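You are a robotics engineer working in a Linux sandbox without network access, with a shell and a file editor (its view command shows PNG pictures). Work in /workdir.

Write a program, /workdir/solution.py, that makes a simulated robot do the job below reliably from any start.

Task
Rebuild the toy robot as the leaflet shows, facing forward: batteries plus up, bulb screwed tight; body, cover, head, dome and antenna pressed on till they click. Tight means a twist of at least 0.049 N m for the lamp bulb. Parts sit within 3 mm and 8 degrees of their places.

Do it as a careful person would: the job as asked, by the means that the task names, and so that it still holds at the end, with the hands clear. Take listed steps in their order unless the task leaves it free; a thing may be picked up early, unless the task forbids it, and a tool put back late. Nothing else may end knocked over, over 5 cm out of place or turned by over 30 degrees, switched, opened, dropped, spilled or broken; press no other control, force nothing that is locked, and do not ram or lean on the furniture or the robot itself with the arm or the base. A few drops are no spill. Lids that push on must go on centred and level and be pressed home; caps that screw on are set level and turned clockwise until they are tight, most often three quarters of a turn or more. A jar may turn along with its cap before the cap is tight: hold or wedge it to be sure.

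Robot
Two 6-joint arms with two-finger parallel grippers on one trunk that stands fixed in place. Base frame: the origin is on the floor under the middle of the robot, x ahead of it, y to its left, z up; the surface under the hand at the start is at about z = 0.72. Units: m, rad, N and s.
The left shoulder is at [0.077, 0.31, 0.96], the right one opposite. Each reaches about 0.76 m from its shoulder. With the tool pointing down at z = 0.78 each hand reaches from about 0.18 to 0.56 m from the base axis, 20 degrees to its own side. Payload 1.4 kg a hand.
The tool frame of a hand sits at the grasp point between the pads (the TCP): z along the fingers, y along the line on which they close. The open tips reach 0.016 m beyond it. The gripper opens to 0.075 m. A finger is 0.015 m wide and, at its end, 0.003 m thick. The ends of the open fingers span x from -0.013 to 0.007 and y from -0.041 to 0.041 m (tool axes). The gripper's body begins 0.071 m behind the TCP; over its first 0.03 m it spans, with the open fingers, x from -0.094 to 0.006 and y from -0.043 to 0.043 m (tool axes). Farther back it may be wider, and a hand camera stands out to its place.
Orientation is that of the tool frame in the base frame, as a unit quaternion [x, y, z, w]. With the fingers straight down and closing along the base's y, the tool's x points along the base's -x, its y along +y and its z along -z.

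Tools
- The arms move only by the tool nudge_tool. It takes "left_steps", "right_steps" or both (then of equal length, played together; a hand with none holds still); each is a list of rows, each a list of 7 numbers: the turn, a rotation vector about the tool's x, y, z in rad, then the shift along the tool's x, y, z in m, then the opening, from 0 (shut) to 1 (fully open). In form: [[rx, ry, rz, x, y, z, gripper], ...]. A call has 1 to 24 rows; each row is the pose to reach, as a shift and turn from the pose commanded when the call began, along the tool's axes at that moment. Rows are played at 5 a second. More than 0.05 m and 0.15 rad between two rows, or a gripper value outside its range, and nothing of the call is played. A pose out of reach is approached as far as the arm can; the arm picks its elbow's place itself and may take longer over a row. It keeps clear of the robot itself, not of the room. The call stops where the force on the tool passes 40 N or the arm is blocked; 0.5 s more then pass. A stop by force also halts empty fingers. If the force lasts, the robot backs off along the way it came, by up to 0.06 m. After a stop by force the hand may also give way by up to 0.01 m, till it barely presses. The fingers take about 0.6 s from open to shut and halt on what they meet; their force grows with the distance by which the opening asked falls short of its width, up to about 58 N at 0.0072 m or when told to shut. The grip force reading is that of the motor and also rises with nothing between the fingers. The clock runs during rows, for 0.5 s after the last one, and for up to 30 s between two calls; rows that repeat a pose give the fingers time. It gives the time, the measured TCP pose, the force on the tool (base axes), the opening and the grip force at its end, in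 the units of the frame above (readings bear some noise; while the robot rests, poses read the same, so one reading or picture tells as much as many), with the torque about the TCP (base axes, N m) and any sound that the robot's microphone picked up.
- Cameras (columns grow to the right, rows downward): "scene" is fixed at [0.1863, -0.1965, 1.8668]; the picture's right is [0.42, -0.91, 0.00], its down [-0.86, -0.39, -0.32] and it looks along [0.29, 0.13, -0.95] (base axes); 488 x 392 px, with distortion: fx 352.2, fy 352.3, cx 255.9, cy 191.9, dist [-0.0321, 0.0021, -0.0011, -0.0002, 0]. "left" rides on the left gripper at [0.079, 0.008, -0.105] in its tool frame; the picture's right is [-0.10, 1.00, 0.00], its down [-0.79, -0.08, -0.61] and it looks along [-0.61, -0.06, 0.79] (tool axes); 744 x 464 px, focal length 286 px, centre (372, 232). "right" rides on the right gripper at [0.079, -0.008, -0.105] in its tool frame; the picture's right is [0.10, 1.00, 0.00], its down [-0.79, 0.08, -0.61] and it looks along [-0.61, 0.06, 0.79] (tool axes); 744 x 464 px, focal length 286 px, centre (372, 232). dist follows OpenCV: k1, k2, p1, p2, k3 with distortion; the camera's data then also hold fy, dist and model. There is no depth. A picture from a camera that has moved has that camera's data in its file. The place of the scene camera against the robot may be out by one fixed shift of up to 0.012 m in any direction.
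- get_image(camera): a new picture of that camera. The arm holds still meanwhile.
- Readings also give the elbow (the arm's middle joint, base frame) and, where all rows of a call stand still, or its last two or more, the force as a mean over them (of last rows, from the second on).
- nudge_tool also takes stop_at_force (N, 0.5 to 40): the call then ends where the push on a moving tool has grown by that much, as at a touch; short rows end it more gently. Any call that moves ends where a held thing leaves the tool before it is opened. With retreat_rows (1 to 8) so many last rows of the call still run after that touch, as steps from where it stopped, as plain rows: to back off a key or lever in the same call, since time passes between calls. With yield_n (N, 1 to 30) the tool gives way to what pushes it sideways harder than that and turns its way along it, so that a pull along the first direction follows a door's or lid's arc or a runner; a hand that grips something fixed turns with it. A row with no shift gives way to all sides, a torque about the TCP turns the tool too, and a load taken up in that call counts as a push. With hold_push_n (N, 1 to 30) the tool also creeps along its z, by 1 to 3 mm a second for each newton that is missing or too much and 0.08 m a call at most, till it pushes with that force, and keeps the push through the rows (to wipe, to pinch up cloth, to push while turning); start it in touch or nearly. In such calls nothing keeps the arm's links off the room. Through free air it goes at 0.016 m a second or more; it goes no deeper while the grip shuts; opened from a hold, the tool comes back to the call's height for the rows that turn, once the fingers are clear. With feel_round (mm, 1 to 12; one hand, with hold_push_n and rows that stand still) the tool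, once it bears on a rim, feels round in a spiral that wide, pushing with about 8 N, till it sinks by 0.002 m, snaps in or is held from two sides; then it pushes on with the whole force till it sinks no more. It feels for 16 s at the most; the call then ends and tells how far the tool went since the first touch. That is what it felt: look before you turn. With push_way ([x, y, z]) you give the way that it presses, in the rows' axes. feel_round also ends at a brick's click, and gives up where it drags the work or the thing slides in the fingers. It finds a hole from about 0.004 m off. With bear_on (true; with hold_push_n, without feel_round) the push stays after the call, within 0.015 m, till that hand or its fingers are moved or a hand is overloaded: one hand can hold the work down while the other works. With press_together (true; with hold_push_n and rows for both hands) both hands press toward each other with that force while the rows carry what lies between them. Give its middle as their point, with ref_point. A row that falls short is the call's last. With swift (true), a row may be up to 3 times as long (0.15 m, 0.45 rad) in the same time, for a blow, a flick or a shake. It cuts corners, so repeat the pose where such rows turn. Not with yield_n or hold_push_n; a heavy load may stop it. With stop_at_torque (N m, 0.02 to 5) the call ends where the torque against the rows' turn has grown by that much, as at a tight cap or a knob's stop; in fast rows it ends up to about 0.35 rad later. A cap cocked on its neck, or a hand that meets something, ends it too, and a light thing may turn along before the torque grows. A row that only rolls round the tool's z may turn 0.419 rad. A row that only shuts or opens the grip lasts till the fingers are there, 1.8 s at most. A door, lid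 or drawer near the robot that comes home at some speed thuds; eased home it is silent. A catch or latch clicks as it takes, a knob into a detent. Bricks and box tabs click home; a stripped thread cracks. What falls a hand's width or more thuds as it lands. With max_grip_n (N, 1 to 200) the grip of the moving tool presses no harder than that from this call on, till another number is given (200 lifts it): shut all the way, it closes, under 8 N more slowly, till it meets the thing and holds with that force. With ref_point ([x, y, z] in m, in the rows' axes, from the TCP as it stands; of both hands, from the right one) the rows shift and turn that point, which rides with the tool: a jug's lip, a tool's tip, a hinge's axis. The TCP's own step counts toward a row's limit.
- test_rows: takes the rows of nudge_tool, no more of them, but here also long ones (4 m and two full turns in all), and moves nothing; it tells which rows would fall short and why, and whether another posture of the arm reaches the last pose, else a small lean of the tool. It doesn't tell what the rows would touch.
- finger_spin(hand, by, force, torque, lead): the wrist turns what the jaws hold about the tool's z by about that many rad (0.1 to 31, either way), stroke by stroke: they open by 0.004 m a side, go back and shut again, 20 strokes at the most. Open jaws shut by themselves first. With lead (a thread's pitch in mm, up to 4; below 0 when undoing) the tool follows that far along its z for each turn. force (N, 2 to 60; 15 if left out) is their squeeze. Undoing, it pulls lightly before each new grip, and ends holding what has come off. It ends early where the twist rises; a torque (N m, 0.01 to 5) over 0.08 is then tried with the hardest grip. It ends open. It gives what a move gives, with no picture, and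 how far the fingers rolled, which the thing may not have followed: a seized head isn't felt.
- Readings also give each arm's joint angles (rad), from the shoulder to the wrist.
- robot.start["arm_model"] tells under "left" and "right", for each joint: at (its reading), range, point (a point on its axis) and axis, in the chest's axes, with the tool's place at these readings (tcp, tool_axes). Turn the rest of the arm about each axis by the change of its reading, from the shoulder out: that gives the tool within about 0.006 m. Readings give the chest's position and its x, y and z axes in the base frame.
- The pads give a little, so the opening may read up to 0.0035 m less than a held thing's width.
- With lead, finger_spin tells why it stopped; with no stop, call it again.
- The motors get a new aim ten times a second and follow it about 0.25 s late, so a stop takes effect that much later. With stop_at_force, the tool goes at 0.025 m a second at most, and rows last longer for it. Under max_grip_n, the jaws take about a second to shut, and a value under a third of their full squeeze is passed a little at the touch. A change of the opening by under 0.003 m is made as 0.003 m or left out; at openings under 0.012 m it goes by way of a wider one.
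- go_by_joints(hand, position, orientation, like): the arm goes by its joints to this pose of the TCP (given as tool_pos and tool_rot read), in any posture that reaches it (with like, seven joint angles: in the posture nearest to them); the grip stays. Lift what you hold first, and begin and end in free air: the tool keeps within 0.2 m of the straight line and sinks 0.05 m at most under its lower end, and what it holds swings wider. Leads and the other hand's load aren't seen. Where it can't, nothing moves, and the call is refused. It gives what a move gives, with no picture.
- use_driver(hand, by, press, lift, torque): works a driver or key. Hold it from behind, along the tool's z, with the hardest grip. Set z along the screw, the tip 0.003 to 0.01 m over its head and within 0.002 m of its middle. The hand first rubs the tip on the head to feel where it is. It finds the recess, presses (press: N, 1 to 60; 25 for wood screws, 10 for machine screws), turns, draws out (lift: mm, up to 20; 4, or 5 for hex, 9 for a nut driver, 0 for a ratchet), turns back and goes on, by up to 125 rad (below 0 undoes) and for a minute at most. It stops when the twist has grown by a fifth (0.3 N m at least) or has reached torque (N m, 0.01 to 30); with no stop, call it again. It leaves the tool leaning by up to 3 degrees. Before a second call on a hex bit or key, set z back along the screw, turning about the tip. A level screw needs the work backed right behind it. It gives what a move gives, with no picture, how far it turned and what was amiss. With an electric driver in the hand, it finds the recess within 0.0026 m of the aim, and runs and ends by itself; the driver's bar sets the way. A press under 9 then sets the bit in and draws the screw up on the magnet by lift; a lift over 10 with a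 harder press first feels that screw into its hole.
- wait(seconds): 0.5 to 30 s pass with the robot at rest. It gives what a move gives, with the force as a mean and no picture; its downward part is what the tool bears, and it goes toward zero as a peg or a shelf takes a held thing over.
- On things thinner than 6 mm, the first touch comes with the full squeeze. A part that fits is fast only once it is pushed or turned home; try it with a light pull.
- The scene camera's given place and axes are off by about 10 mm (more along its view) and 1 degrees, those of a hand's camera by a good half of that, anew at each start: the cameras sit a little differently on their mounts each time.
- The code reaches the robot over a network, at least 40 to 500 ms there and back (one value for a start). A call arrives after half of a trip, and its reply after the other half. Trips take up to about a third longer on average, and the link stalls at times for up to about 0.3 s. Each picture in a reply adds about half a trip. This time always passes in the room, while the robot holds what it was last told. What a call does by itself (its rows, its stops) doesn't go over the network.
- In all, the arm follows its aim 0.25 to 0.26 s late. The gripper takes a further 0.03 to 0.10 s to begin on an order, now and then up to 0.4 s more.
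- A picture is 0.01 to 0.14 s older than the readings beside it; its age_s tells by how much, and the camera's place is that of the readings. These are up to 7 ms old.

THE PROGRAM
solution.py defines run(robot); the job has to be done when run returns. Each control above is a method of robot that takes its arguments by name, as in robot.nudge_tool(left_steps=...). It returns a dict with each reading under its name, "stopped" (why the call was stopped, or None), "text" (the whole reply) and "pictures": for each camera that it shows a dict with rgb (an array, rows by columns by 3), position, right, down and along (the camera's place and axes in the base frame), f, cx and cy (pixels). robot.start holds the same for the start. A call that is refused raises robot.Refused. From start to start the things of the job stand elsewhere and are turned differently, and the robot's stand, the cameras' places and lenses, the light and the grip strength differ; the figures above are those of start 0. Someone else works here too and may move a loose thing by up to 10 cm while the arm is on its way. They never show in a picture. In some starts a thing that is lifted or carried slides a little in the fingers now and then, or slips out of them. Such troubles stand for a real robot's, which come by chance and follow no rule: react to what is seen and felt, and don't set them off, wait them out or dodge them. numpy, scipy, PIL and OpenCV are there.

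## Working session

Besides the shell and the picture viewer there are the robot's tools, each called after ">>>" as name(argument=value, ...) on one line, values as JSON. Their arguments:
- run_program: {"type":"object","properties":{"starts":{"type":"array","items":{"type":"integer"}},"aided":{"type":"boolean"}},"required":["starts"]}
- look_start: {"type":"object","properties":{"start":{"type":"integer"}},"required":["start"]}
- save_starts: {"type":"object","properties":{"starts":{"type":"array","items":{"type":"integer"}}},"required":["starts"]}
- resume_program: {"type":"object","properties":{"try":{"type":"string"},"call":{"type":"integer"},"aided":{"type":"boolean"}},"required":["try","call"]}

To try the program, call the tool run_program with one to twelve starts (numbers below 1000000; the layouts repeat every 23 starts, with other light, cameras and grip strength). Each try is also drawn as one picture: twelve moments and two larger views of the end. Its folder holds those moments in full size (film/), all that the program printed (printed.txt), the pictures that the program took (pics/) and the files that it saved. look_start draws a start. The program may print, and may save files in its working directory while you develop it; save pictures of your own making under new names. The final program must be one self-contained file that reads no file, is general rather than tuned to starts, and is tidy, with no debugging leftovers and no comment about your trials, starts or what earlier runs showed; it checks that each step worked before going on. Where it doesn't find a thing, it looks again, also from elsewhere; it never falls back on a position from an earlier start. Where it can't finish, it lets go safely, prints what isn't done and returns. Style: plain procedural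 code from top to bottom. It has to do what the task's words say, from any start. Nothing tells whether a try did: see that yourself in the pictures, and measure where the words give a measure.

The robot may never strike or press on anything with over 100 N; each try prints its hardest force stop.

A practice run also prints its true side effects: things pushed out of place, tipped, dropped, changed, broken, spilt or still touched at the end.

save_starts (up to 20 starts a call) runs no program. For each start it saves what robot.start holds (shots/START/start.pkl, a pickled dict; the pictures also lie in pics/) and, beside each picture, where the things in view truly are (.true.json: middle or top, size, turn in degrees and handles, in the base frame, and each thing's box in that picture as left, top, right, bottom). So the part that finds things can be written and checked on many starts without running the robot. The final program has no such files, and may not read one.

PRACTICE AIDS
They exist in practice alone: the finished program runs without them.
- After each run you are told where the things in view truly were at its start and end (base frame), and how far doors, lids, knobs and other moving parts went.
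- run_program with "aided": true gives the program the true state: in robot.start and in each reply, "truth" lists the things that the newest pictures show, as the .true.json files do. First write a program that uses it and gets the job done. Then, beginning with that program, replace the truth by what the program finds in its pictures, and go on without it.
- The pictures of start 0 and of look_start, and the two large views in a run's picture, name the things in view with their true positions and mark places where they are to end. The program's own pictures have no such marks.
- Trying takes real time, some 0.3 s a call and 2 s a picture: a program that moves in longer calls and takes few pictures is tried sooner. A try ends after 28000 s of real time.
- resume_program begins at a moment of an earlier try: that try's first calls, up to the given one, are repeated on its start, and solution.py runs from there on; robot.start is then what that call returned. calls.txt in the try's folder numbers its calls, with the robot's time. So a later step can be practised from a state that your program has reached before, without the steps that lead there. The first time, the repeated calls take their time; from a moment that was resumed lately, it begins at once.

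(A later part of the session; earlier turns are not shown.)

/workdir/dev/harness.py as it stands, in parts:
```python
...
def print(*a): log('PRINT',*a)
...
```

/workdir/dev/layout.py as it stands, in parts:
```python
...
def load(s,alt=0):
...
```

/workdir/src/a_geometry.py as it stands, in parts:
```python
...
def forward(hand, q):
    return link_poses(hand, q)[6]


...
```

```bash
cd /workdir; cat src/h_plan.py src/i_skills.py src/j_run.py
```

```text
# ---------------------------------------------------------------- Choosing grips, and stops on the table to change them

Z = 2
WORK = shift([0.32, -0.04, TABLE]) @ turn(2, -135 * DEG)  # where both hands reach the whole toy
STEPS = [  # the leaflet: a kind of part, what it goes on, its place there (mm) and its turn (degrees)
    ('base', 'room', (0, 0, 0), 0), ('leg', 'base', (20, 0, 30), 0), ('leg', 'base', (-20, 0, 30), 0), ('body', 'base', (0, 0, 80), 0),
    ('battery', 'body', (18, 4.3, 20), 0), ('battery', 'body', (-18, 4.3, 20), 0), ('panel', 'body', (0, -21, 9), 0),
    ('cover', 'body', (0, 0, 70), 0), ('arm', 'cover', (51, 0, -44), 0), ('arm', 'cover', (-51, 0, -44), 180),
    ('head', 'cover', (0, 0, 20), 0), ('bulb', 'head', (0, 0, 32), 0), ('dome', 'head', (0, 0, 40), 0), ('antenna', 'dome', (0, 0, 31), 0)]
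ENTRY = dict(base=0, leg=64, body=14, battery=50, panel=61, cover=5, arm=12, head=10, bulb=8, dome=3, antenna=8)  # mm over the seat: first touch
LET_GO = dict(leg=(0, 12, 24, 36), battery=(12, 20, 28), panel=(12, 20, 28))  # mm over the seat, for parts that slide home by themselves
CLICKS = ('body', 'cover', 'head', 'dome', 'antenna')
GRIPS = dict(  # the axis along which the jaws close, the width, a cost, and points for the pads' middle (mm)
    base=[(X, 48, 0, [(0, 0, 76)]), (X, 8, 0.7, [(20, 0, 76), (-20, 0, 76)]), (Y, 8, 1.5, [(20, 0, 76), (-20, 0, 76)])],
    leg=[(X, 26, 0, [(0, 0, 25), (0, 0, 37)]), (Y, 30, 0, [(0, 0, 25), (0, 0, 37)]), (Z, 50, 0.5, [(0, 0, 25)])],
    body=[(Y, 52.3, 0, [(x, 0, z) for x in (-30, 30) for z in (35, 52)]), (Z, 70, 0.5, [(0, 8, 35)])],
    battery=[(X, 14.2, 0, [(0, 0, 38)]), (X, 14.2, 0.2, [(0, 0, 26)])],
    panel=[(Y, 4, 0, [(0, 0, 52)]), (X, 50, 0.6, [(0, 0, 50), (0, 0, 32)])],
    cover=[(Y, 52, 0, [(0, 0, 12)]), (X, 12, 0.6, [(0, 0, 25)]), (Y, 12, 0.6, [(0, 0, 25)]), (Y, 24, 2, [(-51, 0, 12), (51, 0, 12)])],
    arm=[(Y, 18, 0, [(8, 0, 70), (20, 0, 70)]), (X, 40, 0.4, [(10, 0, 70)]), (Y, 14.8, 0.6, [(21, 0, 50)])],
    head=[(Y, 44, 0, [(0, 0, 22)]), (X, 56, 0.5, [(0, 0, 21.3)])],
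    bulb=[(X, 14.6, 0, [(0, 0, 18)]), (Z, 29, 1, [(0, 0, 14.5)])],
    dome=[(X, 40, 0, [(0, 0, 14)]), (X, 14, 0.3, [(0, 0, 35)])],
    antenna=[(X, 10.6, 0, [(0, 0, 13.5)]), (X, 3.4, 1, [(0, 0, 28)]), (Z, 48, 2, [(0, 0, 24)])])
PADS = [(-1, 2, 0), (-1, 9, 0.2), (-1, 11.5, 0.5), (3, 12, 0.8), (-4.5, 12, 0.8)]  # where that point lies on the pads (x, z), and a cost
SLIM = ('leg', 'battery', 'panel', 'cover', 'arm', 'bulb', 'antenna')  # kinds that may be held at the very tips
RESTS = dict(  # the ways in which a kind may be put down
    base=[UP], leg=[UP, (X, 90), (Y, 90)], body=[UP, (Y, 90), (Y, -90), (X, 90)], battery=[UP], panel=[], cover=[UP], arm=[(X, 90), (X, -90)],
    head=[UP, (X, 90), (X, -90), (X, 180)], bulb=[(X, 90)], dome=[UP, (X, 90)], antenna=[(X, 90)])
SPOTS = [(0.33, 0.13), (0.33, -0.21), (0.31, 0.27), (0.31, -0.33), (0.41, 0.24), (0.40, -0.27), (0.36, 0.42), (0.33, -0.44), (0.41, 0.08)]
BACK, LIFT, PICK = 0.035, 0.03, 2.5


def seat_of(step):
    """A step's place in the frame of what it goes on."""
    kind, _, place, angle = step
    return WORK if kind == 'base' else shift(np.multiply(place, MM)) @ turn(2, angle * DEG)


def hover_of(kind):
    """Where a part waits, in the frame of its seat."""
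    return shift([0.008 * (kind == 'arm'), 0, ENTRY[kind] * MM + dict(dome=0.03, base=0.02).get(kind, 0.012)])


def symmetries(kind):
    """The turns that leave a thing the same."""
    if kind == 'leg':
        return np.array([rise(0.025) @ turn(0, a) @ turn(2, b) @ rise(-0.025) for a in (0, np.pi) for b in (0, np.pi)])
    return turn(2, np.arange(0, 360, 15 if kind in ROUND else 360) * DEG)


def opening_for(width):
    return min(width + 7 * MM, 75 * MM)


@functools.cache
def grips_of(kind):
    """The poses of the tool on a thing, in its frame, and their widths and costs."""
    grips = []
    for axis, width, cost, points in GRIPS[kind]:
        closing = [turn(2, -np.pi / 2), np.eye(4), turn(0, np.pi / 2)][axis]
        for point, flip, (x, z, more) in itertools.product(points, (0, np.pi), PADS[:5 if kind in SLIM else 2]):
            tools = shift(np.multiply(point, MM)) @ closing @ turn(1, np.arange(48) * 7.5 * DEG) @ turn(2, flip) @ shift([-x * MM, 0, -z * MM])
            gaps = [gap_to(model_of(kind), np.eye(4), placed(tools @ rise(-back), gripper_balls(round(opening))))
                    for back, opening in ((0, width + 3), (0.012, opening_for(width * MM) / MM), (0.025, opening_for(width * MM) / MM))]
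            grips += [(T, width * MM, cost + more) for T in tools[np.min(gaps, 0) > 0.3 * MM]]
    return [np.array(column) for column in zip(*grips)]


def costs_at(name, places, grips, widths, moves):
    """For each place (a set of equal poses of the thing), hand and grip: the cost of holding it there, and the best of the poses.

    The hand must be free to draw back, and to make the given moves in the room's frame.
    """
    cost = np.full(places.shape[:2] + (2, len(grips)), np.inf, np.float32)
    for k, poses in enumerate(places):
        tools = poses[:, None] @ grips
        lean = np.arccos(np.clip(-tools[..., 2, 2], -1, 1))
        low = (tools[..., 2, :] @ np.array([[0.084, 0, -0.11, 1], [-0.08, 0, -0.077, 1]]).T).min(-1) < TABLE + 0.018
        index = np.argwhere(~low & (lean < 96 * DEG))
        tools, lean = tools[tuple(index.T)], lean[tuple(index.T)]
        for h, hand in enumerate(SIDE):
            some = np.flatnonzero(leeway(backward(hand, tools)) > -0.02)
            stages = np.stack([tools[some], tools[some] @ rise(-BACK)] + [move @ tools[some] for move in moves], 1)
            q = joints_for(hand, stages)
            room = leeway(q).min(1)
            for width in np.unique(widths[index[some[room > 0.05], 1]]):
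                few = np.flatnonzero((room > 0.05) & (widths[index[some, 1]] == width))
                balls = gripper_balls(round(opening_for(width) / MM))
                gap = gap_to_room(np.concatenate([placed(stages[few, 0], balls), arm_balls(hand, q[few, 0])], 1), [name])
                few, gap = few[gap > 1 * MM], gap[gap > 1 * MM]
                if len(few):
                    gap = np.minimum(gap, gap_to_room(placed(stages[few, 1:], balls[::2]), [name]).min(1) - 1 * MM)
                    pose_index, grip_index = index[some[few]].T
                    cost[k, pose_index, h, grip_index] = np.where(gap > 1 * MM, 0, np.inf) + 0.6 * (lean[some[few]] / (45 * DEG)) ** 2 \
                        + 1.5 * ramp(gap, 7 * MM, 1 * MM) ** 2 + ramp(room[few], 0.25, 0.05) ** 2
    return cost.min(1), cost.argmin(1)


def rests_for(name, most):
    """Sets of equal poses in which a thing could be put down on the free part of the table."""
    kind, places = kind_of(name), []
    reach = np.hypot(*np.ptp(shape(name)['corners'], axis=0)[[0, 2]]) / 2
    spots = [(x, y) for x, y in SPOTS if gap_to_room(np.array([[x + a, y + b, TABLE + 0.021, 0] for a in (-reach, 0, reach) for b in (-reach, 0, reach)]),
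             [name]) > 0.02 and np.hypot(x - WORK[0, 3], y - WORK[1, 3]) > 0.1 + reach]
    for (x, y), way in itertools.product(spots[:most], RESTS[kind]):
        equal = symmetries(kind) if way == UP or kind not in ROUND else np.array([np.eye(4)] * 23 + [turn(2, np.pi)])
        places += [shift([x, y, TABLE]) @ heading @ lying(kind, way) @ equal for heading in headings(kind, way, 22.5)]
    return np.array(places)


def plan(name, step, chance):
    """The next move toward a step's seat (with no step: out of the way), or None if there is none.

    It gives the cost, the hand, the grip and its width, and the pose in which to leave the thing: either on the table or over its seat.
    """
    kind, holder = kind_of(name), frames[name]['on']
    grips, widths, extra = grips_of(kind)
    extra = extra + chance.random((2, len(grips))) * frames[name].get('failures', 0)
    if holder in SIDE:
        grips, widths = np.r_[grips, [inv(frames[name]['pose'])]], np.r_[widths, frames[name]['width']]
        extra = np.c_[extra, [np.inf, np.inf]]
        start, turned = np.full(extra.shape, np.inf), np.zeros(extra.shape, int)
        start[list(SIDE).index(holder), -1] = 0
    else:
        start, turned = (a[0] for a in costs_at(name, (where(name) @ symmetries(kind))[None], grips, widths, [rise(LIFT)]))
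        start = start + extra
    if start.min() == np.inf:
        return None
    value, targets = np.full(start.shape, np.inf), np.zeros(start.shape + (4, 4))
    if step:
        seat, heights = where(step[1]) @ seat_of(step), np.multiply(LET_GO.get(kind, [0]), MM)
        for height in heights:
            places = seat @ rise(height) @ symmetries(kind)
            cost, best = (a[0] for a in costs_at(name, places[None], grips, widths, [seat @ hover_of(kind) @ rise(-height) @ inv(seat)]))
            cost = cost + 20 * height + 1.2 * (kind in CLICKS) * ((places[best] @ grips)[..., 2, 2] > -np.cos(32 * DEG))
            targets[cost < value], value = places[best][cost < value], np.minimum(cost, value)
    direct = value
    places = rests_for(name, 5) if (start + value).min() > PICK + 2 else []
    if len(places):
        cost, best = costs_at(name, places, grips, widths, [rise(LIFT)])
        onward = np.zeros(len(places))
        for _ in range(3 if step else 0):
            onward = PICK + (cost + extra + value).min((1, 2))
            value = np.minimum(value, (cost + onward[:, None, None]).min(0))
        via = cost + onward[:, None, None]
        value, stop = np.minimum(direct, via.min(0)), via.argmin(0)
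        targets[value < direct] = places[stop, np.take_along_axis(best, stop[None], 0)[0]][value < direct]
    h, g = np.unravel_index(np.argmin(start + value), start.shape)
    if start[h, g] + value[h, g] < np.inf:
        return dict(cost=start[h, g] + value[h, g], hand=list(SIDE)[h], grip=grips[g], width=widths[g], turn=symmetries(kind)[turned[h, g]],
                    target=targets[h, g], last=value[h, g] == direct[h, g])


# ---------------------------------------------------------------- Picking up, putting down and putting in

SQUEEZE = dict(base=45, body=40, cover=40, head=40, bulb=15, dome=20, antenna=25)  # N; 25 for the rest
TIPS = np.array([-1, 0, 12]) * MM


def nearer_hand(point):
    return 'left' if point[1] > 0.0 else 'right'


def doubt_of(name, frame='room'):
    """How far (m) a thing's outer points may be from where they are thought to be."""
    A = adjoint(shift(-shape(name)['middle'])) @ relative(frame, name)[1]
    variance = np.diag(A @ now['P'] @ A.T)
    return np.sqrt(variance[3:].sum() + variance[:2 if kind_of(name) in ROUND else 3].sum() * shape(name)['radius'] ** 2)


def landmarks(name):
    return apply(where(name), shape(name)['middle'] + 1.1 * (thing_balls(name)[:60:4, :3] - shape(name)['middle']))


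def inspect(name):
    """Looks at a loose thing from close by, and from a second side if that leaves a doubt. Tells whether it was there."""
    hand, across = nearer_hand(middle_of(name)), None
    for _ in range(3):
        aim_camera(hand, landmarks(name), 0.125 + shape(name)['radius'], 40, across)
        look(hand)
        if trust_in(name) < FOUND:
            return False
        if not frames[name].get('rivals') and doubt_of(name, hand) < 2.5 * MM and trust_in(name) > 0.7:
            break
        across = (middle_of(name) - where(hand + ' camera')[:3, 3]) * [1, 1, 0]
    return True


def widest_opening(name, tool, width):
    """As wide an opening as there is room for round a thing."""
    for opening in np.minimum(width + np.array([18, 12]) * MM, 75 * MM):
        balls = placed(np.array([tool, tool @ rise(-0.015)]), gripper_balls(round(opening / MM)))
        balls[..., 2] = np.maximum(balls[..., 2], TABLE + 0.006 + balls[..., 3])
        if gap_to_room(balls, [name]).min() > 2.5 * MM:
            return opening
    return opening_for(width)


def watch(hand, name):
    """Looks at a thing that the hand is about to grip, and at its neighbours. It must be where it was."""
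    before = where(name)
    near = [other for other in known() if other != name and np.linalg.norm(middle_of(other) - middle_of(name)) < 0.13]
    if look(hand, [name] + near)[name] and frames[name]['misses']:
        raise RuntimeError(f'the {kind_of(name)} is not where it was')
    moved = np.linalg.norm(apply(before, shape(name)['corners']) - apply(where(name), shape(name)['corners']), axis=1).max()
    if moved > 0.012:
        raise RuntimeError(f'the {kind_of(name)} has moved')


def take_hold(name, hand, grip, width):
    """Shuts the jaws on a thing."""
    opening = widest_opening(name, where(name) @ grip, width)
    go(hand, joints_for(hand, where(name) @ grip @ rise(-BACK)), opening)
    watch(hand, name)
    backs = np.arange(0, BACK, 0.003)
    beside = gap_to(shape(name), np.eye(4), placed(grip @ rise(-backs), gripper_balls(max(0, round(width / MM) - 6)))) < 2 * MM
    slack = (opening - width) / 2 / MM
    bring(hand, where(name) @ grip @ rise(-backs[beside].max(initial=0) - 0.003), TIPS, 3, 0.45 * slack)
    if slack < 5:
        watch(hand, name)
        creep(hand, where(name) @ grip @ pose(np.eye(4), [0, 0, relative(name, hand)[0][:3, 3] @ grip[:3, 2] - grip[:3, 3] @ grip[:3, 2]]), TIPS, 2.5, 0.8)
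    glide(hand, where(name) @ grip, 0.004)
    if np.linalg.norm(miss_of(hand, where(name) @ grip, TIPS)[3:]) > 0.007:
        raise RuntimeError(f'the fingers did not get round the {kind_of(name)}')
    creep(hand, where(name) @ grip, TIPS, 4, [2.5, 2.5, 1.0 if kind_of(name) in SLIM else 2.5])
    set_jaws(hand, 0, max_grip_n=SQUEEZE.get(kind_of(name), 25))
    if not -4.5 * MM < arms[hand]['width'] - width < 2.5 * MM:
        set_jaws(hand, opening)
        disturb(name, 15, 6)
        raise RuntimeError(f'the jaws did not shut squarely on the {kind_of(name)}')
    disturb(name, 3, 1.5)
    move_onto(hand, name)
    frames[name].update(width=arms[hand]['width'], resting=False, rivals=None)
    assume(hand, name, inv(grip), apply(grip, TIPS), [1, 1e3, 1.5], [1e3, 0.3, 1e3])


def check_hold(name):
    """Measures afresh how a thing sits in the jaws, for it may have slid."""
    hand = frames[name]['on']
    if arms[hand]['width'] < frames[name]['width'] - 3 * MM:
        raise RuntimeError(f'the {kind_of(name)} has slipped from the jaws')
    A = adjoint(inv(frames[name]['pose']) @ shift(TIPS))
    loosen(name, A @ spread([0.2, 1.5, 0.3], [0.7, 0.05, 0.7]) @ A.T)
    return look(hand, [name])[name]


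def pick(name, move):
    relabel(name, move['turn'])
    hand = move['hand']
    take_hold(name, hand, move['grip'], move['width'])
    glide(hand, rise(LIFT) @ where(hand), 0.005)
    check_hold(name)


def let_go(name, parent='room'):
    """Opens the jaws and draws the hand back."""
    hand = frames[name]['on']
    relax(hand)
    move_onto(parent, name)
    set_jaws(hand, min(widest_opening(name, where(hand), frames[name]['width'] + 1 * MM), frames[name]['width'] + 13 * MM))
    disturb(name, 3, 1.5)
    draw_back(hand)


def draw_back(hand):
    """Takes the hand back along its fingers, or as near to that as it can go."""
    tool = where(hand)
    for T in (tool @ rise(-BACK), rise(0.015) @ tool @ rise(-0.02), rise(LIFT) @ tool):
        if leeway(joints_for(hand, T)) > 0:
            return glide(hand, T, 0.006)


def put_down(name, target):
    hand = frames[name]['on']
    go(hand, joints_for(hand, rise(0.022) @ target @ inv(frames[name]['pose'])))
    check_hold(name)
    glide(hand, rise(-0.002) @ target @ inv(frames[name]['pose']), 0.004)
    let_go(name)
    look(hand)


def foot_of(kind):
    """The point of a part that meets its seat first."""
    return np.array([0, 0, 0.064 - ENTRY['arm'] * MM if kind == 'arm' else 0])


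def off_seat(name, step):
    """The turn (rad) and the shift of its foot (m) by which a part is off its seat, in the seat's axes."""
    T, foot = inv(seat_of(step)) @ relative(step[1], name)[0], foot_of(step[0])
    return np.r_[untwist(T)[:3], apply(T, foot) - foot]


def look_at_toy(name, step):
    """Both cameras look at a part and at what it goes on."""
    for hand in SIDE:
        look(hand, [other for other in known() if 'step' in frames[other] and kind_of(other) in ('base', 'body', 'cover', 'head', step[1])] + [name])


def line_up(name, step, height, aside=(0, 0)):
    """Brings a part just over its seat, where a dip of the shoulder will lead it in."""
    hand, kind = frames[name]['on'], step[0]
    degrees = [1.2, 1.2, 6 if kind in ROUND else 0.5 if kind == 'panel' else 1]
    fine = 0.5 if kind in ('leg', 'body', 'head') else 0.22
    for round_ in range(5):
        point = apply(frames[name]['pose'], foot_of(kind))
        slant = point_rates(hand, point)[3:, 1]
        over = slant / slant[2] * (height - ENTRY[kind] * MM) + [*aside, ENTRY[kind] * MM]
        tool = shift(over) @ where(step[1]) @ seat_of(step) @ inv(frames[name]['pose'])
        miss = miss_of(hand, tool, point) / np.sqrt(np.diag(spread(degrees, [fine, fine, 1])))
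        if round_ and np.linalg.norm(miss) < 1.4:
            return
        bring(hand, tool, point, degrees, [fine, fine, 1])
        look_at_toy(name, step)


def lead_in(name, step):
    """Gets a part's foot into its seat, trying round about if it lands on the rim."""
    hand, entry = frames[name]['on'], ENTRY[step[0]] * MM
    depth = min(entry, 5 * MM)
    line_up(name, step, entry + 6 * MM)
    for aside in np.array([(0, 0), (0, 0), (1, 0), (-1, 0), (0, 1), (0, -1)]) * 0.6 * MM:
        line_up(name, step, entry + 2.5 * MM, aside)
        point = apply(frames[name]['pose'], foot_of(step[0]))
        dip(hand, point, off_seat(name, step)[5] - entry + depth + 1 * MM)
        look_at_toy(name, step)
        if off_seat(name, step)[5] < entry - 0.4 * depth:
            return
        dip(hand, point, -3 * MM)
        relax(hand)
    raise RuntimeError(f'the {step[0]} does not go in')


def press_home(hand, point):
    """Presses harder and harder till there is a click; tells whether there was."""
    heard = False
    for force in (10, 17, 24, 31):
        heard = heard or 'click' in press(hand, point, force)
    relax(hand)
    return heard


def put_in(name, step, target):
    hand, kind, seat = frames[name]['on'], step[0], where(step[1]) @ seat_of(step)
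    height = apply(inv(seat) @ target, shape(name)['middle'])[2] - shape(name)['middle'][2]
    relabel(name, inv(target) @ seat @ rise(height))
    tools = np.array([seat @ hover_of(kind), seat @ rise(height)]) @ inv(frames[name]['pose'])
    go(hand, joints_for(hand, tools[0]))
    check_hold(name)
    mouth = apply(seat, foot_of(kind)) + [0, 0, ENTRY[kind] * MM]
    ring = mouth + [(x, y, z) for x, y in ((0.012, 0), (-0.012, 0), (0, 0.012), (0, -0.012)) for z in (0.002, 0.014)]
    beside = joints_for(hand, np.array([*tools, tools[1] @ rise(-BACK)]))
    aim_camera(OTHER[hand], ring, 0.14, 60, (mouth - where(hand + ' camera')[:3, 3]) * [1, 1, 0], beside)
    look_at_toy(name, step)
    lead_in(name, step)
    text = glide(hand, where(step[1]) @ seat_of(step) @ rise(height - 1 * MM) @ inv(frames[name]['pose']), 0.003)
    if kind in CLICKS and 'click' not in text:
        press_home(hand, apply(frames[name]['pose'], foot_of(kind)))
    look_at_toy(name, step)
    let_go(name, step[1])
    if height > 1 * MM:
        frames[name]['pose'] = seat_of(step)
        disturb(name, 1, [0.5, 0.5, 3])
    look_at_toy(name, step)


# ---------------------------------------------------------------- The job

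def survey():
    for hand, swings in (('left', [0, -24]), ('right', [-15, 12])):
        for q in lookouts(hand, swings):
            go(hand, q, 75 * MM)
            look(hand)
        go(hand, home(hand))


def loose(kind):
    return [name for name in known() if kind_of(name) == kind and 'step' not in frames[name]]


def locate(kind):
    """A loose part of a kind that has just been seen from close by."""
    for _ in range(3):
        for name in sorted(loose(kind), key=lambda name: (-('stop' in frames[name]), middle_of(name)[0])):
            if frames[name]['on'] in SIDE or inspect(name):
                return name
        survey()
    raise RuntimeError(f'no {kind} is to be seen')


def recover():
    """After a mishap: forgets what has left the jaws, and backs empty hands off."""
    for hand in SIDE:
        for name in riding(hand):
            if arms[hand]['width'] < frames[name]['width'] - 3 * MM:
                move_onto('room', name)
                frames[name].update(trust=0, misses=1)
        if gap_at(hand, arms[hand]['q']) < 0.008:
            if riding(hand):
                glide(hand, rise(LIFT) @ where(hand), 0.005)
            else:
                draw_back(hand)


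def do_step(step, chance):
    kind = step[0]
    for _ in range(8):
        try:
            name = locate(kind)
            if frames[name]['on'] not in SIDE:
                move = plan(name, step, chance)
                if move is None:
                    raise RuntimeError(f'the {kind} cannot be gripped as it lies')
                pick(name, move)
            move = plan(name, step, chance) or plan(name, None, chance)
            if move is None:
                raise RuntimeError(f'the {kind} cannot be put anywhere')
            if kind == 'base' or not move['last']:
                put_down(name, move['target'])
                frames[name]['stop'] = True
            else:
                put_in(name, step, move['target'])
            if move['last']:
                frames[name]['step'] = step
                return True
        except (RuntimeError, now['robot'].Refused) as trouble:
            print(f'Trying again: {trouble}.')
            recover()
    return False


def run(robot):
    begin(robot)
    for hand in SIDE:
        calibrate_camera(hand)
    survey()
    chance = np.random.default_rng(0)
    for step in STEPS:
        if not do_step(step, chance):
            break
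```

>>> run_program(starts=[101,102,103], aided=true)

```text
start 101: the program ran to its end; ended at 138 s after 132 calls; force stops 0; side effects: none; picture: runs/013_start101/film.png
truly, at the start (base frame, m): track base middle [0.49, -0.121, 0.767], turned -60.0 degrees; robot leg middle [0.604, 0.186, 0.761], turned -65.0 degrees; robot leg middle [0.506, 0.233, 0.735], turned -173.0 degrees; battery middle [0.45, 0.151, 0.748], turned -87.0 degrees; battery middle [0.458, 0.224, 0.744], turned -60.0 degrees; dial panel middle [0.457, 0.029, 0.754], turned -87.0 degrees; robot arm middle [0.57, -0.265, 0.779], turned -90.0 degrees; robot arm middle [0.57, -0.37, 0.779], turned -90.0 degrees; robot body middle [0.517, 0.033, 0.762], turned -75.0 degrees; shoulder cover middle [0.502, -0.3, 0.751], turned -90.0 degrees; robot head middle [0.502, -0.448, 0.752], turned 109.0 degrees; lamp bulb middle [0.437, -0.355, 0.742], turned -90.0 degrees; lamp dome middle [0.356, -0.238, 0.739], turned -164.0 degrees; antenna middle [0.503, -0.514, 0.726], turned 71.0 degrees; foam block middle [0.505, -0.33, 0.762], turned -90.0 degrees; foam block middle [0.519, 0.085, 0.728], turned -87.0 degrees
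truly, at the end (base frame, m): track base middle [0.49, -0.121, 0.767], turned -60.0 degrees; robot leg middle [0.604, 0.186, 0.761], turned -65.0 degrees; robot leg middle [0.506, 0.233, 0.735], turned -173.0 degrees; battery middle [0.45, 0.151, 0.748], turned -87.0 degrees; battery middle [0.458, 0.224, 0.744], turned -60.0 degrees; dial panel middle [0.457, 0.029, 0.754], turned -87.0 degrees; robot arm middle [0.57, -0.265, 0.779], turned -90.0 degrees; robot arm middle [0.57, -0.37, 0.779], turned -90.0 degrees; robot body middle [0.517, 0.033, 0.762], turned -75.0 degrees; shoulder cover middle [0.502, -0.3, 0.751], turned -90.0 degrees; lamp bulb middle [0.437, -0.355, 0.742], turned -90.0 degrees; lamp dome middle [0.356, -0.238, 0.739], turned -164.0 degrees; foam block middle [0.505, -0.33, 0.762], turned -90.0 degrees; foam block middle [0.519, 0.085, 0.728], turned -87.0 degrees

start 102: the program ran to its end; ended at 198 s after 47 calls; force stops 0; side effects: none; picture: runs/013_start102/film.png
truly, at the start (base frame, m): track base middle [0.517, -0.091, 0.767], turned -99.0 degrees; robot leg middle [0.643, 0.233, 0.761], turned -170.0 degrees; robot leg middle [0.554, 0.159, 0.761], turned -107.0 degrees; battery middle [0.484, 0.265, 0.744], turned 72.0 degrees; battery middle [0.528, 0.248, 0.744], turned -49.0 degrees; dial panel middle [0.49, 0.088, 0.754], turned -90.0 degrees; robot arm middle [0.62, -0.215, 0.779], turned -90.0 degrees; robot arm middle [0.62, -0.32, 0.779], turned -90.0 degrees; robot body middle [0.601, 0.049, 0.762], turned 139.0 degrees; shoulder cover middle [0.552, -0.25, 0.751], turned -90.0 degrees; robot head middle [0.57, -0.419, 0.741], turned 135.0 degrees; lamp bulb middle [0.487, -0.305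, 0.742], turned -90.0 degrees; lamp dome middle [0.388, -0.21, 0.739], turned 42.0 degrees; antenna middle [0.456, -0.433, 0.726], turned 87.0 degrees; foam block middle [0.555, -0.28, 0.762], turned -90.0 degrees; foam block middle [0.555, 0.14, 0.728], turned -90.0 degrees
truly, at the end (base frame, m): track base middle [0.517, -0.091, 0.767], turned -99.0 degrees; robot leg middle [0.643, 0.233, 0.761], turned -170.0 degrees; robot leg middle [0.554, 0.159, 0.761], turned -107.0 degrees; battery middle [0.484, 0.265, 0.744], turned 72.0 degrees; battery middle [0.528, 0.248, 0.744], turned -49.0 degrees; dial panel middle [0.49, 0.088, 0.754], turned -90.0 degrees; robot arm middle [0.62, -0.215, 0.779], turned -90.0 degrees; robot arm middle [0.62, -0.32, 0.779], turned -90.0 degrees; robot body middle [0.601, 0.049, 0.762], turned 139.0 degrees; shoulder cover middle [0.552, -0.25, 0.751], turned -90.0 degrees; robot head middle [0.57, -0.419, 0.741], turned 135.0 degrees; lamp bulb middle [0.487, -0.305, 0.742], turned -90.0 degrees; lamp dome middle [0.388, -0.21, 0.739], turned 42.0 degrees; antenna middle [0.456, -0.433, 0.726], turned 87.0 degrees; foam block middle [0.555, 0.14, 0.728], turned -90.0 degrees; foam block middle [0.555, -0.28, 0.762], turned -90.0 degrees

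start 103: the program ran to its end; ended at 144 s after 47 calls; force stops 0; side effects: none; picture: runs/013_start103/film.png
truly, at the start (base frame, m): track base middle [0.595, -0.021, 0.767], turned -62.0 degrees; robot leg middle [0.474, 0.344, 0.745], turned 90.0 degrees; robot leg middle [0.537, 0.253, 0.761], turned -84.0 degrees; battery middle [0.571, 0.325, 0.744], turned -140.0 degrees; battery middle [0.481, 0.197, 0.748], turned -84.0 degrees; dial panel middle [0.488, 0.125, 0.754], turned -84.0 degrees; robot arm middle [0.62, -0.165, 0.779], turned -90.0 degrees; robot arm middle [0.62, -0.27, 0.779], turned -90.0 degrees; robot body middle [0.608, 0.125, 0.762], turned 100.0 degrees; shoulder cover middle [0.552, -0.2, 0.751], turned -90.0 degrees; robot head middle [0.535, -0.329, 0.757], turned 87.0 degrees; lamp bulb middle [0.45, -0.246, 0.727], turned -69.0 degrees; lamp dome middle [0.469, -0.175, 0.755], turned 161.0 degrees; antenna middle [0.466, -0.374, 0.726], turned 19.0 degrees; foam block middle [0.555, -0.23, 0.762], turned -90.0 degrees; foam block middle [0.547, 0.184, 0.728], turned -84.0 degrees
truly, at the end (base frame, m): track base middle [0.595, -0.021, 0.767], turned -62.0 degrees; robot leg middle [0.474, 0.344, 0.745], turned 90.0 degrees; robot leg middle [0.537, 0.253, 0.761], turned -84.0 degrees; battery middle [0.571, 0.325, 0.744], turned -140.0 degrees; battery middle [0.481, 0.197, 0.748], turned -84.0 degrees; dial panel middle [0.488, 0.125, 0.754], turned -84.0 degrees; robot arm middle [0.62, -0.165, 0.779], turned -90.0 degrees; robot arm middle [0.62, -0.27, 0.779], turned -90.0 degrees; robot body middle [0.608, 0.125, 0.762], turned 100.0 degrees; shoulder cover middle [0.552, -0.2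, 0.751], turned -90.0 degrees; robot head middle [0.535, -0.329, 0.757], turned 87.0 degrees; lamp bulb middle [0.45, -0.246, 0.727], turned -69.0 degrees; lamp dome middle [0.469, -0.175, 0.755], turned 161.0 degrees; antenna middle [0.466, -0.374, 0.726], turned 19.0 degrees; foam block middle [0.547, 0.184, 0.728], turned -84.0 degrees; foam block middle [0.555, -0.23, 0.762], turned -90.0 degrees
```

```bash
cd /workdir; cat > tmp/an_joint.py <<'E'
import pickle,numpy as np
np.set_printoptions(precision=2,suppress=True,linewidth=170)
import sys
exec(open('/workdir/src/a_geometry.py').read())
for s in (102,103):
    R=pickle.load(open(f'runs/013_start{s}/joint.pkl','rb'))
    for tag in sorted(set(r[0] for r in R)):
        for h in ('left','right'):
            rr=[r for r in R if r[0]==tag and r[1]==h]
            if not rr: continue
            E=np.array([r[4]-r[2][-1] for r in rr])*1e3
            P=np.array([forward(h,r[4])[:3,3]-forward(h,r[2][-1])[:3,3] for r in rr])*1e3
            print(tag,h,len(rr),'mean',E.mean(0),'sd',E.std(0),'pos sd',P.std(0))
E
python tmp/an_joint.py
```

```text
dither0 left 15 mean [ 0.16  7.79  1.88 -3.38  2.58 -1.21] sd [2.1  2.71 3.48 3.17 2.38 3.36] pos sd [0.94 0.9  0.63]
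dither0 right 15 mean [-0.42  7.    3.78 -2.55  0.2   0.7 ] sd [1.34 2.91 3.15 2.32 2.85 2.35] pos sd [0.67 0.53 1.01]
dither1 left 15 mean [-0.77  2.63  2.89 -1.43  0.17 -1.57] sd [1.05 2.61 4.53 2.43 0.82 1.4 ] pos sd [0.92 0.68 0.66]
dither1 right 15 mean [-0.05  2.82  4.35 -1.94 -0.55 -0.65] sd [1.23 3.69 3.88 2.16 1.06 1.31] pos sd [0.77 0.44 0.87]
dither2 left 15 mean [-0.43  5.64  2.99 -3.34  0.13 -0.88] sd [2.07 1.9  2.95 1.99 2.4  2.12] pos sd [0.8  0.79 0.38]
dither2 right 15 mean [-0.17  5.11  4.36 -2.03 -0.25 -0.55] sd [1.98 2.63 3.32 1.87 1.35 1.56] pos sd [0.87 0.6  0.76]
stroke12 left 15 mean [ 0.34  7.77  0.4  -0.29 -0.41  0.52] sd [1.56 2.44 2.68 2.47 2.29 1.75] pos sd [0.49 0.35 0.38]
stroke12 right 15 mean [-0.84  7.7  -0.34 -0.05 -0.33  3.72] sd [1.29 1.35 2.16 1.81 1.82 2.76] pos sd [0.53 0.42 0.36]
stroke2 left 15 mean [ 0.78  8.55  1.1   0.37 -0.87  1.23] sd [1.56 3.42 4.35 3.01 1.39 1.97] pos sd [0.77 0.52 0.6 ]
stroke2 right 15 mean [-1.15  7.17  0.5  -0.98 -0.73  2.74] sd [1.57 2.96 3.3  1.93 1.32 2.56] pos sd [0.78 0.53 0.52]
stroke5 left 15 mean [-0.23  7.81  1.48  1.51 -1.76 -0.61] sd [1.34 1.54 2.18 1.82 1.82 2.78] pos sd [0.44 0.36 0.42]
stroke5 right 15 mean [-1.43  6.21  0.36 -0.02 -0.76  2.32] sd [1.01 3.03 3.11 2.05 1.09 2.54] pos sd [0.58 0.35 0.46]
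```

```bash
cd /workdir; cat > tmp/an_pulse.py <<'E'
import pickle,numpy as np,cv2
R=pickle.load(open('runs/013_start101/joint.pkl','rb'))
im=np.full((700,1500,3),255,np.uint8)
for j in range(6):
    x0,y0=250+500*(j%3),175+350*(j//3)
    sx=[15,4,7,8,8,9][j]
    cv2.line(im,(x0-240,y0),(x0+240,y0),(200,200,200));cv2.line(im,(x0,y0-170),(x0,y0+170),(200,200,200))
    for k in range(-60,61,5):
        if abs(k*sx)<245: cv2.line(im,(x0+k*sx,y0-3),(x0+k*sx,y0+3),(0,0,0));
        if abs(k*sx)<245 and k%10==0: cv2.putText(im,str(k),(x0+k*sx-8,y0+15),0,0.35,(0,0,0))
    for k in range(-20,21,5): cv2.putText(im,str(k),(x0+3,y0-k*8+3),0,0.35,(0,0,0))
    for r in R:
        a=(r[2][0]-r[3])[j]*1e3;d=(r[4]-r[3])[j]*1e3
        cv2.circle(im,(int(x0+a*sx),int(y0-d*8)),2,(255,0,0) if r[1]=='left' else (0,0,255),-1)
cv2.imwrite('tmp/m.png',im)
E
python tmp/an_pulse.py
```

```text
(no output)
```

View /workdir/tmp/m.png

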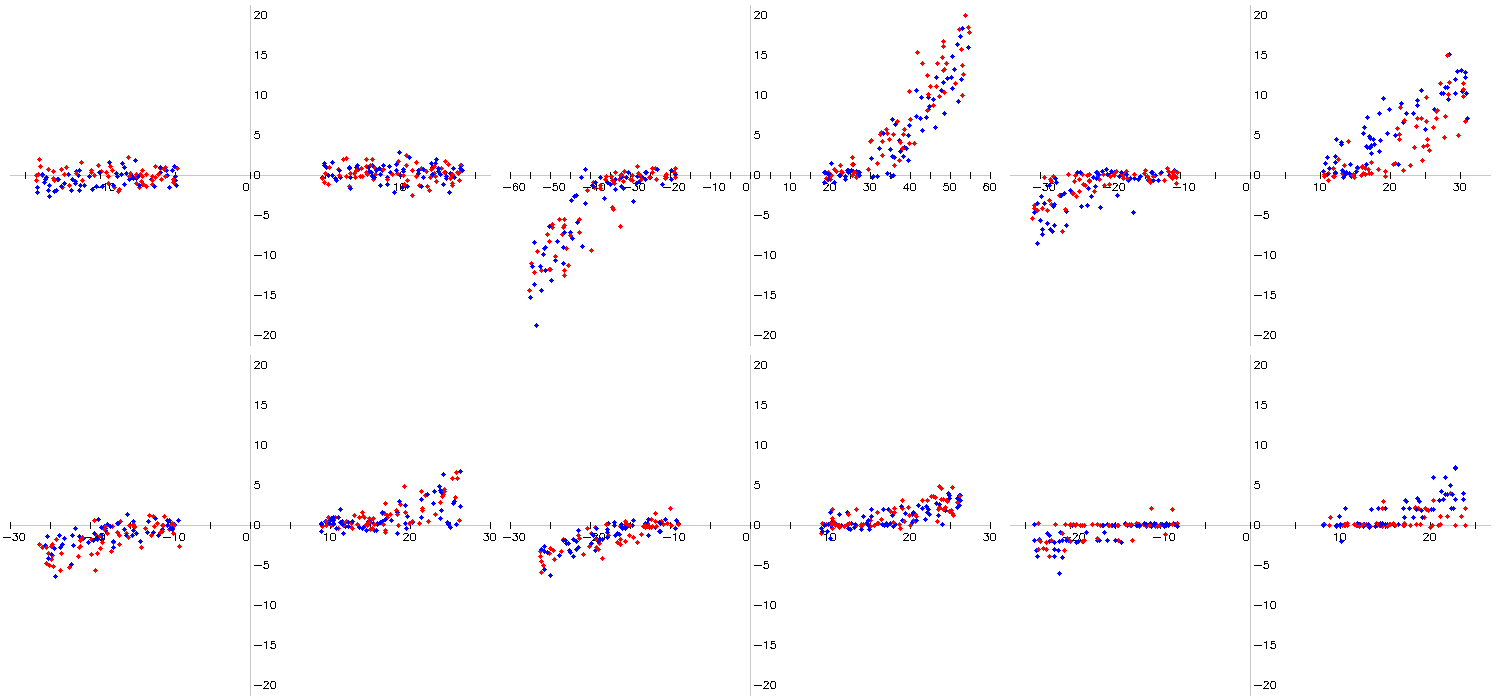

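```bash
cd /workdir; cat dev/calls.py dev/harness.py dev/mk.sh; cat src/d_world.py
```

```text
exec(open('/workdir/dev/full.py').read());exec(open('/workdir/dev/tools.py').read())
import glob
def moves(pattern):
    """yields folder, call, who, hand, aims (rows x 6), q before, q after, bias, dt, reply"""
    for f in sorted(glob.glob(f'/workdir/runs/{pattern}/rec.pkl')):
        REC,_=pickle.load(open(f,'rb'));t=0
        for c,n,k,rep,before,who in REC:
            if n=='nudge_tool':
                h='left' if 'left_steps' in k else 'right';aim,q,b=before[h]
                A=np.array([backward(h,forward(h,aim)@twist(r[:6])) for r in k[h+'_steps']])
                yield f.split('/')[-2],c,who,h,np.vstack([aim,A]),q,read_joints(h,rep),b,rep['t']-t,rep
            t=rep.get('t',t)
"""dev harness: logging, checkpoints, overlays.  exec'd after full.py and tools.py.  FIRST/LAST step, RESUME=(folder, step) set before."""
import traceback,builtins,resource
LOG=open('log.txt','w',buffering=1);REC=[];CALLS=[0];TRUTH={};LASTPIC={};DEPTH=[0]
def log(*a): builtins.print(f"[{CALLS[0]} {now['reply'].get('t',0):.0f}s]"+' '*DEPTH[0],*a,file=LOG)
def print(*a): log('PRINT',*a)
def fm(v): return '['+' '.join('%.1f'%x for x in np.r_[np.array(v[:3])/DEG,np.array(v[3:])/MM])+']'
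def lean(T): return np.degrees(np.arccos(np.clip(-T[2,2],-1,1)))
class Proxy:
    def __init__(s,robot): s.robot=robot;s.Refused=robot.Refused;s.start=robot.start
    def __getattr__(s,n):
        def f(**k):
            before={h:(arms[h]['aim'].copy(),arms[h]['q'].copy(),arms[h]['bias'].copy()) for h in arms}
            try: r=getattr(s.robot,n)(**k)
            except s.Refused as e: log('REFUSED',n,e);raise
            CALLS[0]+=1
            if n=='get_image':
                LASTPIC[k['camera']]=r['pictures'][k['camera']]['rgb']
                TRUTH['now']=truth_list(r.get('truth'))
            REC.append((CALLS[0],n,k,{a:b for a,b in r.items() if a not in('pictures','text')},before,WHO[-1]))
            keys=('t:','left_','right_','chest','left joints','right joints')
            extra=[l for l in r['text'].split('\n') if l.strip() and not l.startswith(keys)]
            if extra and n!='get_image': log('TEXT',n,' / '.join(extra)[:400])
            return r
        return f
WHO=['']
def wrap(fname,after=None,before=None):
    f=globals()[fname]
    def g(*a,**k):
        if before: log(fname,before(*a,**k))
        WHO.append(fname);DEPTH[0]+=bool(before)
        try: r=f(*a,**k)
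        finally: WHO.pop();DEPTH[0]-=bool(before)
        if after: log(fname+':',after(r,*a,**k))
        return r
    globals()[fname]=g
def vs_truth(n):
    c=[t for t in TRUTH.get('now',[]) if t[0]==kind_of(n)]
    if not c or n not in frames: return ''
    t=min(c,key=lambda t:np.linalg.norm(t[1]-middle_of(n)));y,tl=yaw_tilt(where(n))
    return f"est {np.round(middle_of(n)*1e3).astype(int).tolist()} y{y:.0f} t{tl:.0f} true {np.round(t[1]*1e3).astype(int).tolist()} y{t[2]:.0f} t{t[3]:.0f}"
_take_view=take_view;LASTVIEW={}
def take_view(h):
    v=_take_view(h);LASTVIEW[h]=dict(f=v['f'],centre=v['centre'],size=v['size']);return v
SNAP={}
def snap(r,h,names=None):
    SNAP[CALLS[0]]=(h,LASTVIEW[h],{n:where(n) for n in known()+['left','right','left camera','right camera']},{x:arms[x]['width'] for x in SIDE},r)
    return f"{h[0]} "+' '.join(f'{n}={v:.2f}' for n,v in r.items() if v)
wrap('look',snap)
wrap('adopt',lambda r,v,h,n,f:f"{n} q{quality(f):.2f} rivals {len(frames[n]['rivals'])} {vs_truth(n)}")
wrap('inspect',lambda r,n:f"{n} {r} doubt {doubt_of(n)*1e3:.1f} rivals {len(frames[n].get('rivals') or [])} {vs_truth(n)}",lambda n:n)
wrap('plan',lambda r,n,*a:r and f"{n} cost {r['cost']:.1f} {r['hand']} w{r['width']*1e3:.0f} lean {lean(where(n)@r['turn']@r['grip']):.0f}>{lean(r['target']@r['grip']):.0f} last {r['last']} to {np.round(r['target'][:3,3],3)} pad {np.round(r['grip'][:3,3]*1e3)}")
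wrap('take_hold',lambda r,n,h,g,w:f"width {arms[h]['width']*1e3:.1f}/{w*1e3:.1f} force {now['reply'][h+'_finger_force']} off {fm(untwist(frames[n]['pose']@g))}",lambda n,*a:n)
_check_hold=check_hold
def check_hold(n):
    T=frames[n]['pose'];r=_check_hold(n);log('check_hold',n,'%.2f'%r,'moved',fm(untwist(shift(-TIPS)@frames[n]['pose']@inv(T)@shift(TIPS))),'w%.1f'%(arms[frames[n]['on']]['width']*1e3),vs_truth(n));return r
wrap('glide',lambda r,h,T,*a,**k:fm(miss_of(h,T,TIPS))+f" F{now['reply'][h+'_ft_force']}")
_creep=creep
def creep(h,T,p,*a):
    m=miss_of(h,T,p);n=CALLS[0];WHO.append('creep')
    try: _creep(h,T,p,*a)
    finally: WHO.pop()
    if CALLS[0]>n: log('creep',CALLS[0]-n,fm(m),'>',fm(miss_of(h,T,p)))
wrap('go');wrap('aim_camera',lambda r,h,p,*a,**k:f"{h} dist {np.linalg.norm(where(h+' camera')[:3,3]-p.mean(0)):.3f} tilt {np.degrees(np.arccos(unit(where(h+' camera')[:3,3]-p.mean(0))[2])):.0f}")
wrap('look_at_toy',lambda r,n,s:f"off {fm(off_seat(n,s))} doubt {doubt_of(n,s[1])*1e3:.2f}")
wrap('dip',lambda r,h,p,d:f"{d*1e3:.1f} z {apply(where(h),p)[2]*1e3:.1f} F{now['reply'][h+'_ft_force']}")
wrap('press',lambda r,h,p,f:f"{f} at {np.round(apply(where(h),p)*1e3,1)} F{now['reply'][h+'_ft_force']}")
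for _n in ('put_down','put_in','let_go'): wrap(_n,lambda r,n,*a:vs_truth(n),lambda n,*a:n)
for _n in ('survey','recover','lead_in'): wrap(_n,None,lambda *a:'')
def save(tag):
    pickle.dump((CALLS[0],{k:v for k,v in now.items() if k not in('robot','reply')},arms,frames,errors),open(f'state_{tag}.pkl','wb'))
def restore(robot,path):
    CALLS[0],n,a,f,e=pickle.load(open(path,'rb'));now.clear();now.update(n,robot=robot,reply=robot.start);arms.update(a);frames.clear();frames.update(f);errors.update(e)
class Enough(Exception): pass
_do_step=do_step;SUMMARY=[]
def do_step(step,*a):
    i=STEPS.index(step)
    if i<FIRST: return True
    if i>LAST: raise Enough
    save(i);log('======== STEP',i,step);c=CALLS[0];t=now['reply']['t'] if 't' in now['reply'] else 0
    r=_do_step(step,*a);SUMMARY.append(f"{step[0][:3]}{'' if r else '!'}{CALLS[0]-c}");save(i+1)
    return r
_run=run
def run(robot):
    global begin,calibrate_camera,survey
    try:
        if RESUME:
            keep=survey
            def once(): globals()['survey']=keep
            begin=lambda r:restore(r,RESUME);calibrate_camera=lambda h:None;survey=once
        _run(Proxy(robot))
    except Enough: pass
    except Exception: log(traceback.format_exc());builtins.print(traceback.format_exc()[-300:])
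    finally:
        pickle.dump((REC,SNAP),open('rec.pkl','wb'))
        builtins.print(*SUMMARY,'cpu%.0f'%time.process_time(),'mem%d'%(resource.getrusage(0).ru_maxrss/1e3))
# usage: mk.sh FIRST LAST [state file]   -> dev solution.py (frozen copy of the code)
cd /workdir; python build.py; n=$(date +%H%M%S); mkdir -p dev/frozen; cat dev/full.py dev/tools.py dev/harness.py $EXTRA > dev/frozen/$n.py
echo "FIRST,LAST,RESUME=$1,$2,'$3'
exec(compile(open('/workdir/dev/frozen/$n.py').read(),'/workdir/dev/frozen/$n.py','exec'))" > solution.py
python -m py_compile dev/frozen/$n.py


# ---------------------------------------------------------------- One Kalman filter for the things and the arms' errors

PARTS = ['base', 'leg 1', 'leg 2', 'body', 'battery 1', 'battery 2', 'panel', 'cover', 'arm 1', 'arm 2', 'head', 'bulb', 'dome', 'antenna']
FOAMS = ['rack', 'tray']
BLOCKS = ['stand'] + [f'{hand} {what}' for hand in SIDE for what in ('shoulder', 'camera', 'offset', 'sag', 'drift')] + FOAMS + PARTS
SPAN = {name: slice(6 * i, 6 * i + 6) for i, name in enumerate(BLOCKS)}
SIZE = 6 * len(BLOCKS)
DRIFT = np.array([1.2, 1.2, 1.5, 3, 3, 3]) * 1e-3

now = {}     # the robot, its last reply and the filter's covariance
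arms = {}    # for each hand: its joints as read and as aimed, its jaws, its camera's colour gains
frames = {}  # for each thing, camera and shoulder: what it is on, and its pose there
errors = {}  # for each hand: its joints' offsets, their sag under the arm's weight, and the rest, which drifts


def kind_of(name):
    return name.split()[0]


def shape(name):
    return model_of(kind_of(name))


def known():
    return [name for name in FOAMS + PARTS if name in frames]


def riding(parent):
    """The things that a hand or a thing carries."""
    return [name for name in known() if frames[name]['on'] == parent]


def enter(name, parent, T, covariance):
    frames[name] = dict(on=parent, pose=T, misses=0, trust=0)
    now['P'][SPAN[name]] = now['P'][:, SPAN[name]] = 0
    loosen(name, covariance)


def loosen(name, covariance):
    now['P'][SPAN[name], SPAN[name]] += covariance


def begin(robot):
    now.clear()
    now.update(robot=robot, reply=robot.start, P=np.zeros((SIZE, SIZE)))
    frames.clear()
    enter('stand', 'room', np.eye(4), spread_about(np.eye(4), [0, 0, 0.9], [0.5, 0.8, 0.3], [6, 4, 4]))
    for hand in SIDE:
        q, picture = read_joints(hand, robot.start), robot.start['pictures'][hand]
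        arms[hand] = dict(q=q, aim=q, opening=75 * MM, width=75 * MM, gain=np.ones(3), bias=np.zeros(6))
        axes, _, more = np.linalg.svd(np.array([picture['right'], picture['down'], picture['along']]).T)
        enter(hand + ' shoulder', 'stand', np.eye(4), spread_about(np.eye(4), shoulder(hand), 0.3, 2))
        enter(hand + ' camera', hand, inv(forward(hand, q)) @ pose(axes @ more, picture['position']), spread(0.6, 5))
        for what, sigma in dict(offset=np.array([1, 1, 1, 3, 3, 3]) * DEG, sag=np.array([0, 2, 2, 5, 5, 5]) * 1e-3, drift=DRIFT).items():
            errors[f'{hand} {what}'] = np.zeros(6)
            loosen(f'{hand} {what}', np.diag(sigma ** 2))


def take_in(reply):
    """Notes a reply's readings. The farther an arm has gone, the less is left of what was known of its drift."""
    now['reply'] = reply
    for hand, arm in arms.items():
        q, drift = read_joints(hand, reply), hand + ' drift'
        kept = np.exp(-np.linalg.norm(q - arm['q']) / 0.3)
        errors[drift] *= kept
        now['P'][SPAN[drift]] *= kept
        now['P'][:, SPAN[drift]] *= kept
        loosen(drift, np.diag((1 - kept ** 2) * DRIFT ** 2))
        arm.update(q=q, width=reply[hand + '_gripper_width'])


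def joint_error(hand, q):
    return errors[hand + ' offset'] + errors[hand + ' sag'] * own_weight(q) + errors[hand + ' drift']


def step_up(name):
    """What a hand, camera or thing is on, and its pose there."""
    if name in SIDE:
        return name + ' shoulder', forward(name, arms[name]['q'] + joint_error(name, arms[name]['q']))
    return frames[name]['on'], frames[name]['pose']


def where(name):
    if name == 'room':
        return np.eye(4)
    parent, T = step_up(name)
    return where(parent) @ T


def middle_of(name):
    return apply(where(name), shape(name)['middle'])


def sway(name):
    """The twist of a hand, camera or thing, in its own axes, for each number in the filter."""
    J = np.zeros((6, SIZE))
    if name == 'room':
        return J
    if name in SIDE:
        q = arms[name]['q']
        J[:, SPAN[name + ' offset']] = J[:, SPAN[name + ' drift']] = jacobian(name, q + joint_error(name, q))
        J[:, SPAN[name + ' sag']] = J[:, SPAN[name + ' offset']] * own_weight(q)
    else:
        J[:, SPAN[name]] = np.eye(6)
    parent, T = step_up(name)
    return J + adjoint(inv(T)) @ sway(parent)


def relative(frame, name):
    """The pose of a thing in a frame, and its sway there."""
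    T = inv(where(frame)) @ where(name)
    return T, sway(name) - adjoint(inv(T)) @ sway(frame)


def learn(J, information, pull):
    PJ = now['P'] @ J.T
    gain = PJ @ np.linalg.inv(np.eye(len(J)) + information @ J @ PJ)
    P = now['P'] - gain @ information @ PJ.T
    now['P'], change = (P + P.T) / 2, gain @ pull
    for name, frame in frames.items():
        frame['pose'] = frame['pose'] @ twist(change[SPAN[name]])
    for name in errors:
        errors[name] += change[SPAN[name]]


def assume(frame, name, wanted, point, degrees, millimetres):
    """Tells the filter that a thing has this pose in a frame, within so much about and along the frame's axes at one of its points."""
    T, J = relative(frame, name)
    A = adjoint(inv(pose(wanted[:3, :3].T, point)))
    firm = np.linalg.inv(spread(degrees, millimetres))
    learn(A @ J, firm, firm @ A @ untwist(inv(T) @ wanted))


def move_onto(parent, name):
    """From now on the thing goes with this parent."""
    T, J = relative(parent, name)
    F = np.eye(SIZE)
    F[SPAN[name]] = J
    now['P'] = F @ now['P'] @ F.T
    frames[name].update(on=parent, pose=T)


def disturb(name, degrees, millimetres):
    """The thing may have moved by so much about and along the room's axes."""
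    loosen(name, spread_about(where(name), shape(name)['middle'], degrees, millimetres))


def relabel(name, S):
    """Turns the thing's own frame."""
    F = np.eye(SIZE)
    F[SPAN[name], SPAN[name]] = adjoint(inv(S))
    now['P'] = F @ now['P'] @ F.T
    frames[name]['pose'] = frames[name]['pose'] @ S


def tool_at(hand, q):
    return where(hand + ' shoulder') @ forward(hand, q + joint_error(hand, q))


def joints_for(hand, T):
    """The joint readings at which the tool truly has these poses."""
    q = backward(hand, inv(where(hand + ' shoulder')) @ T)
    return q - joint_error(hand, q)
```

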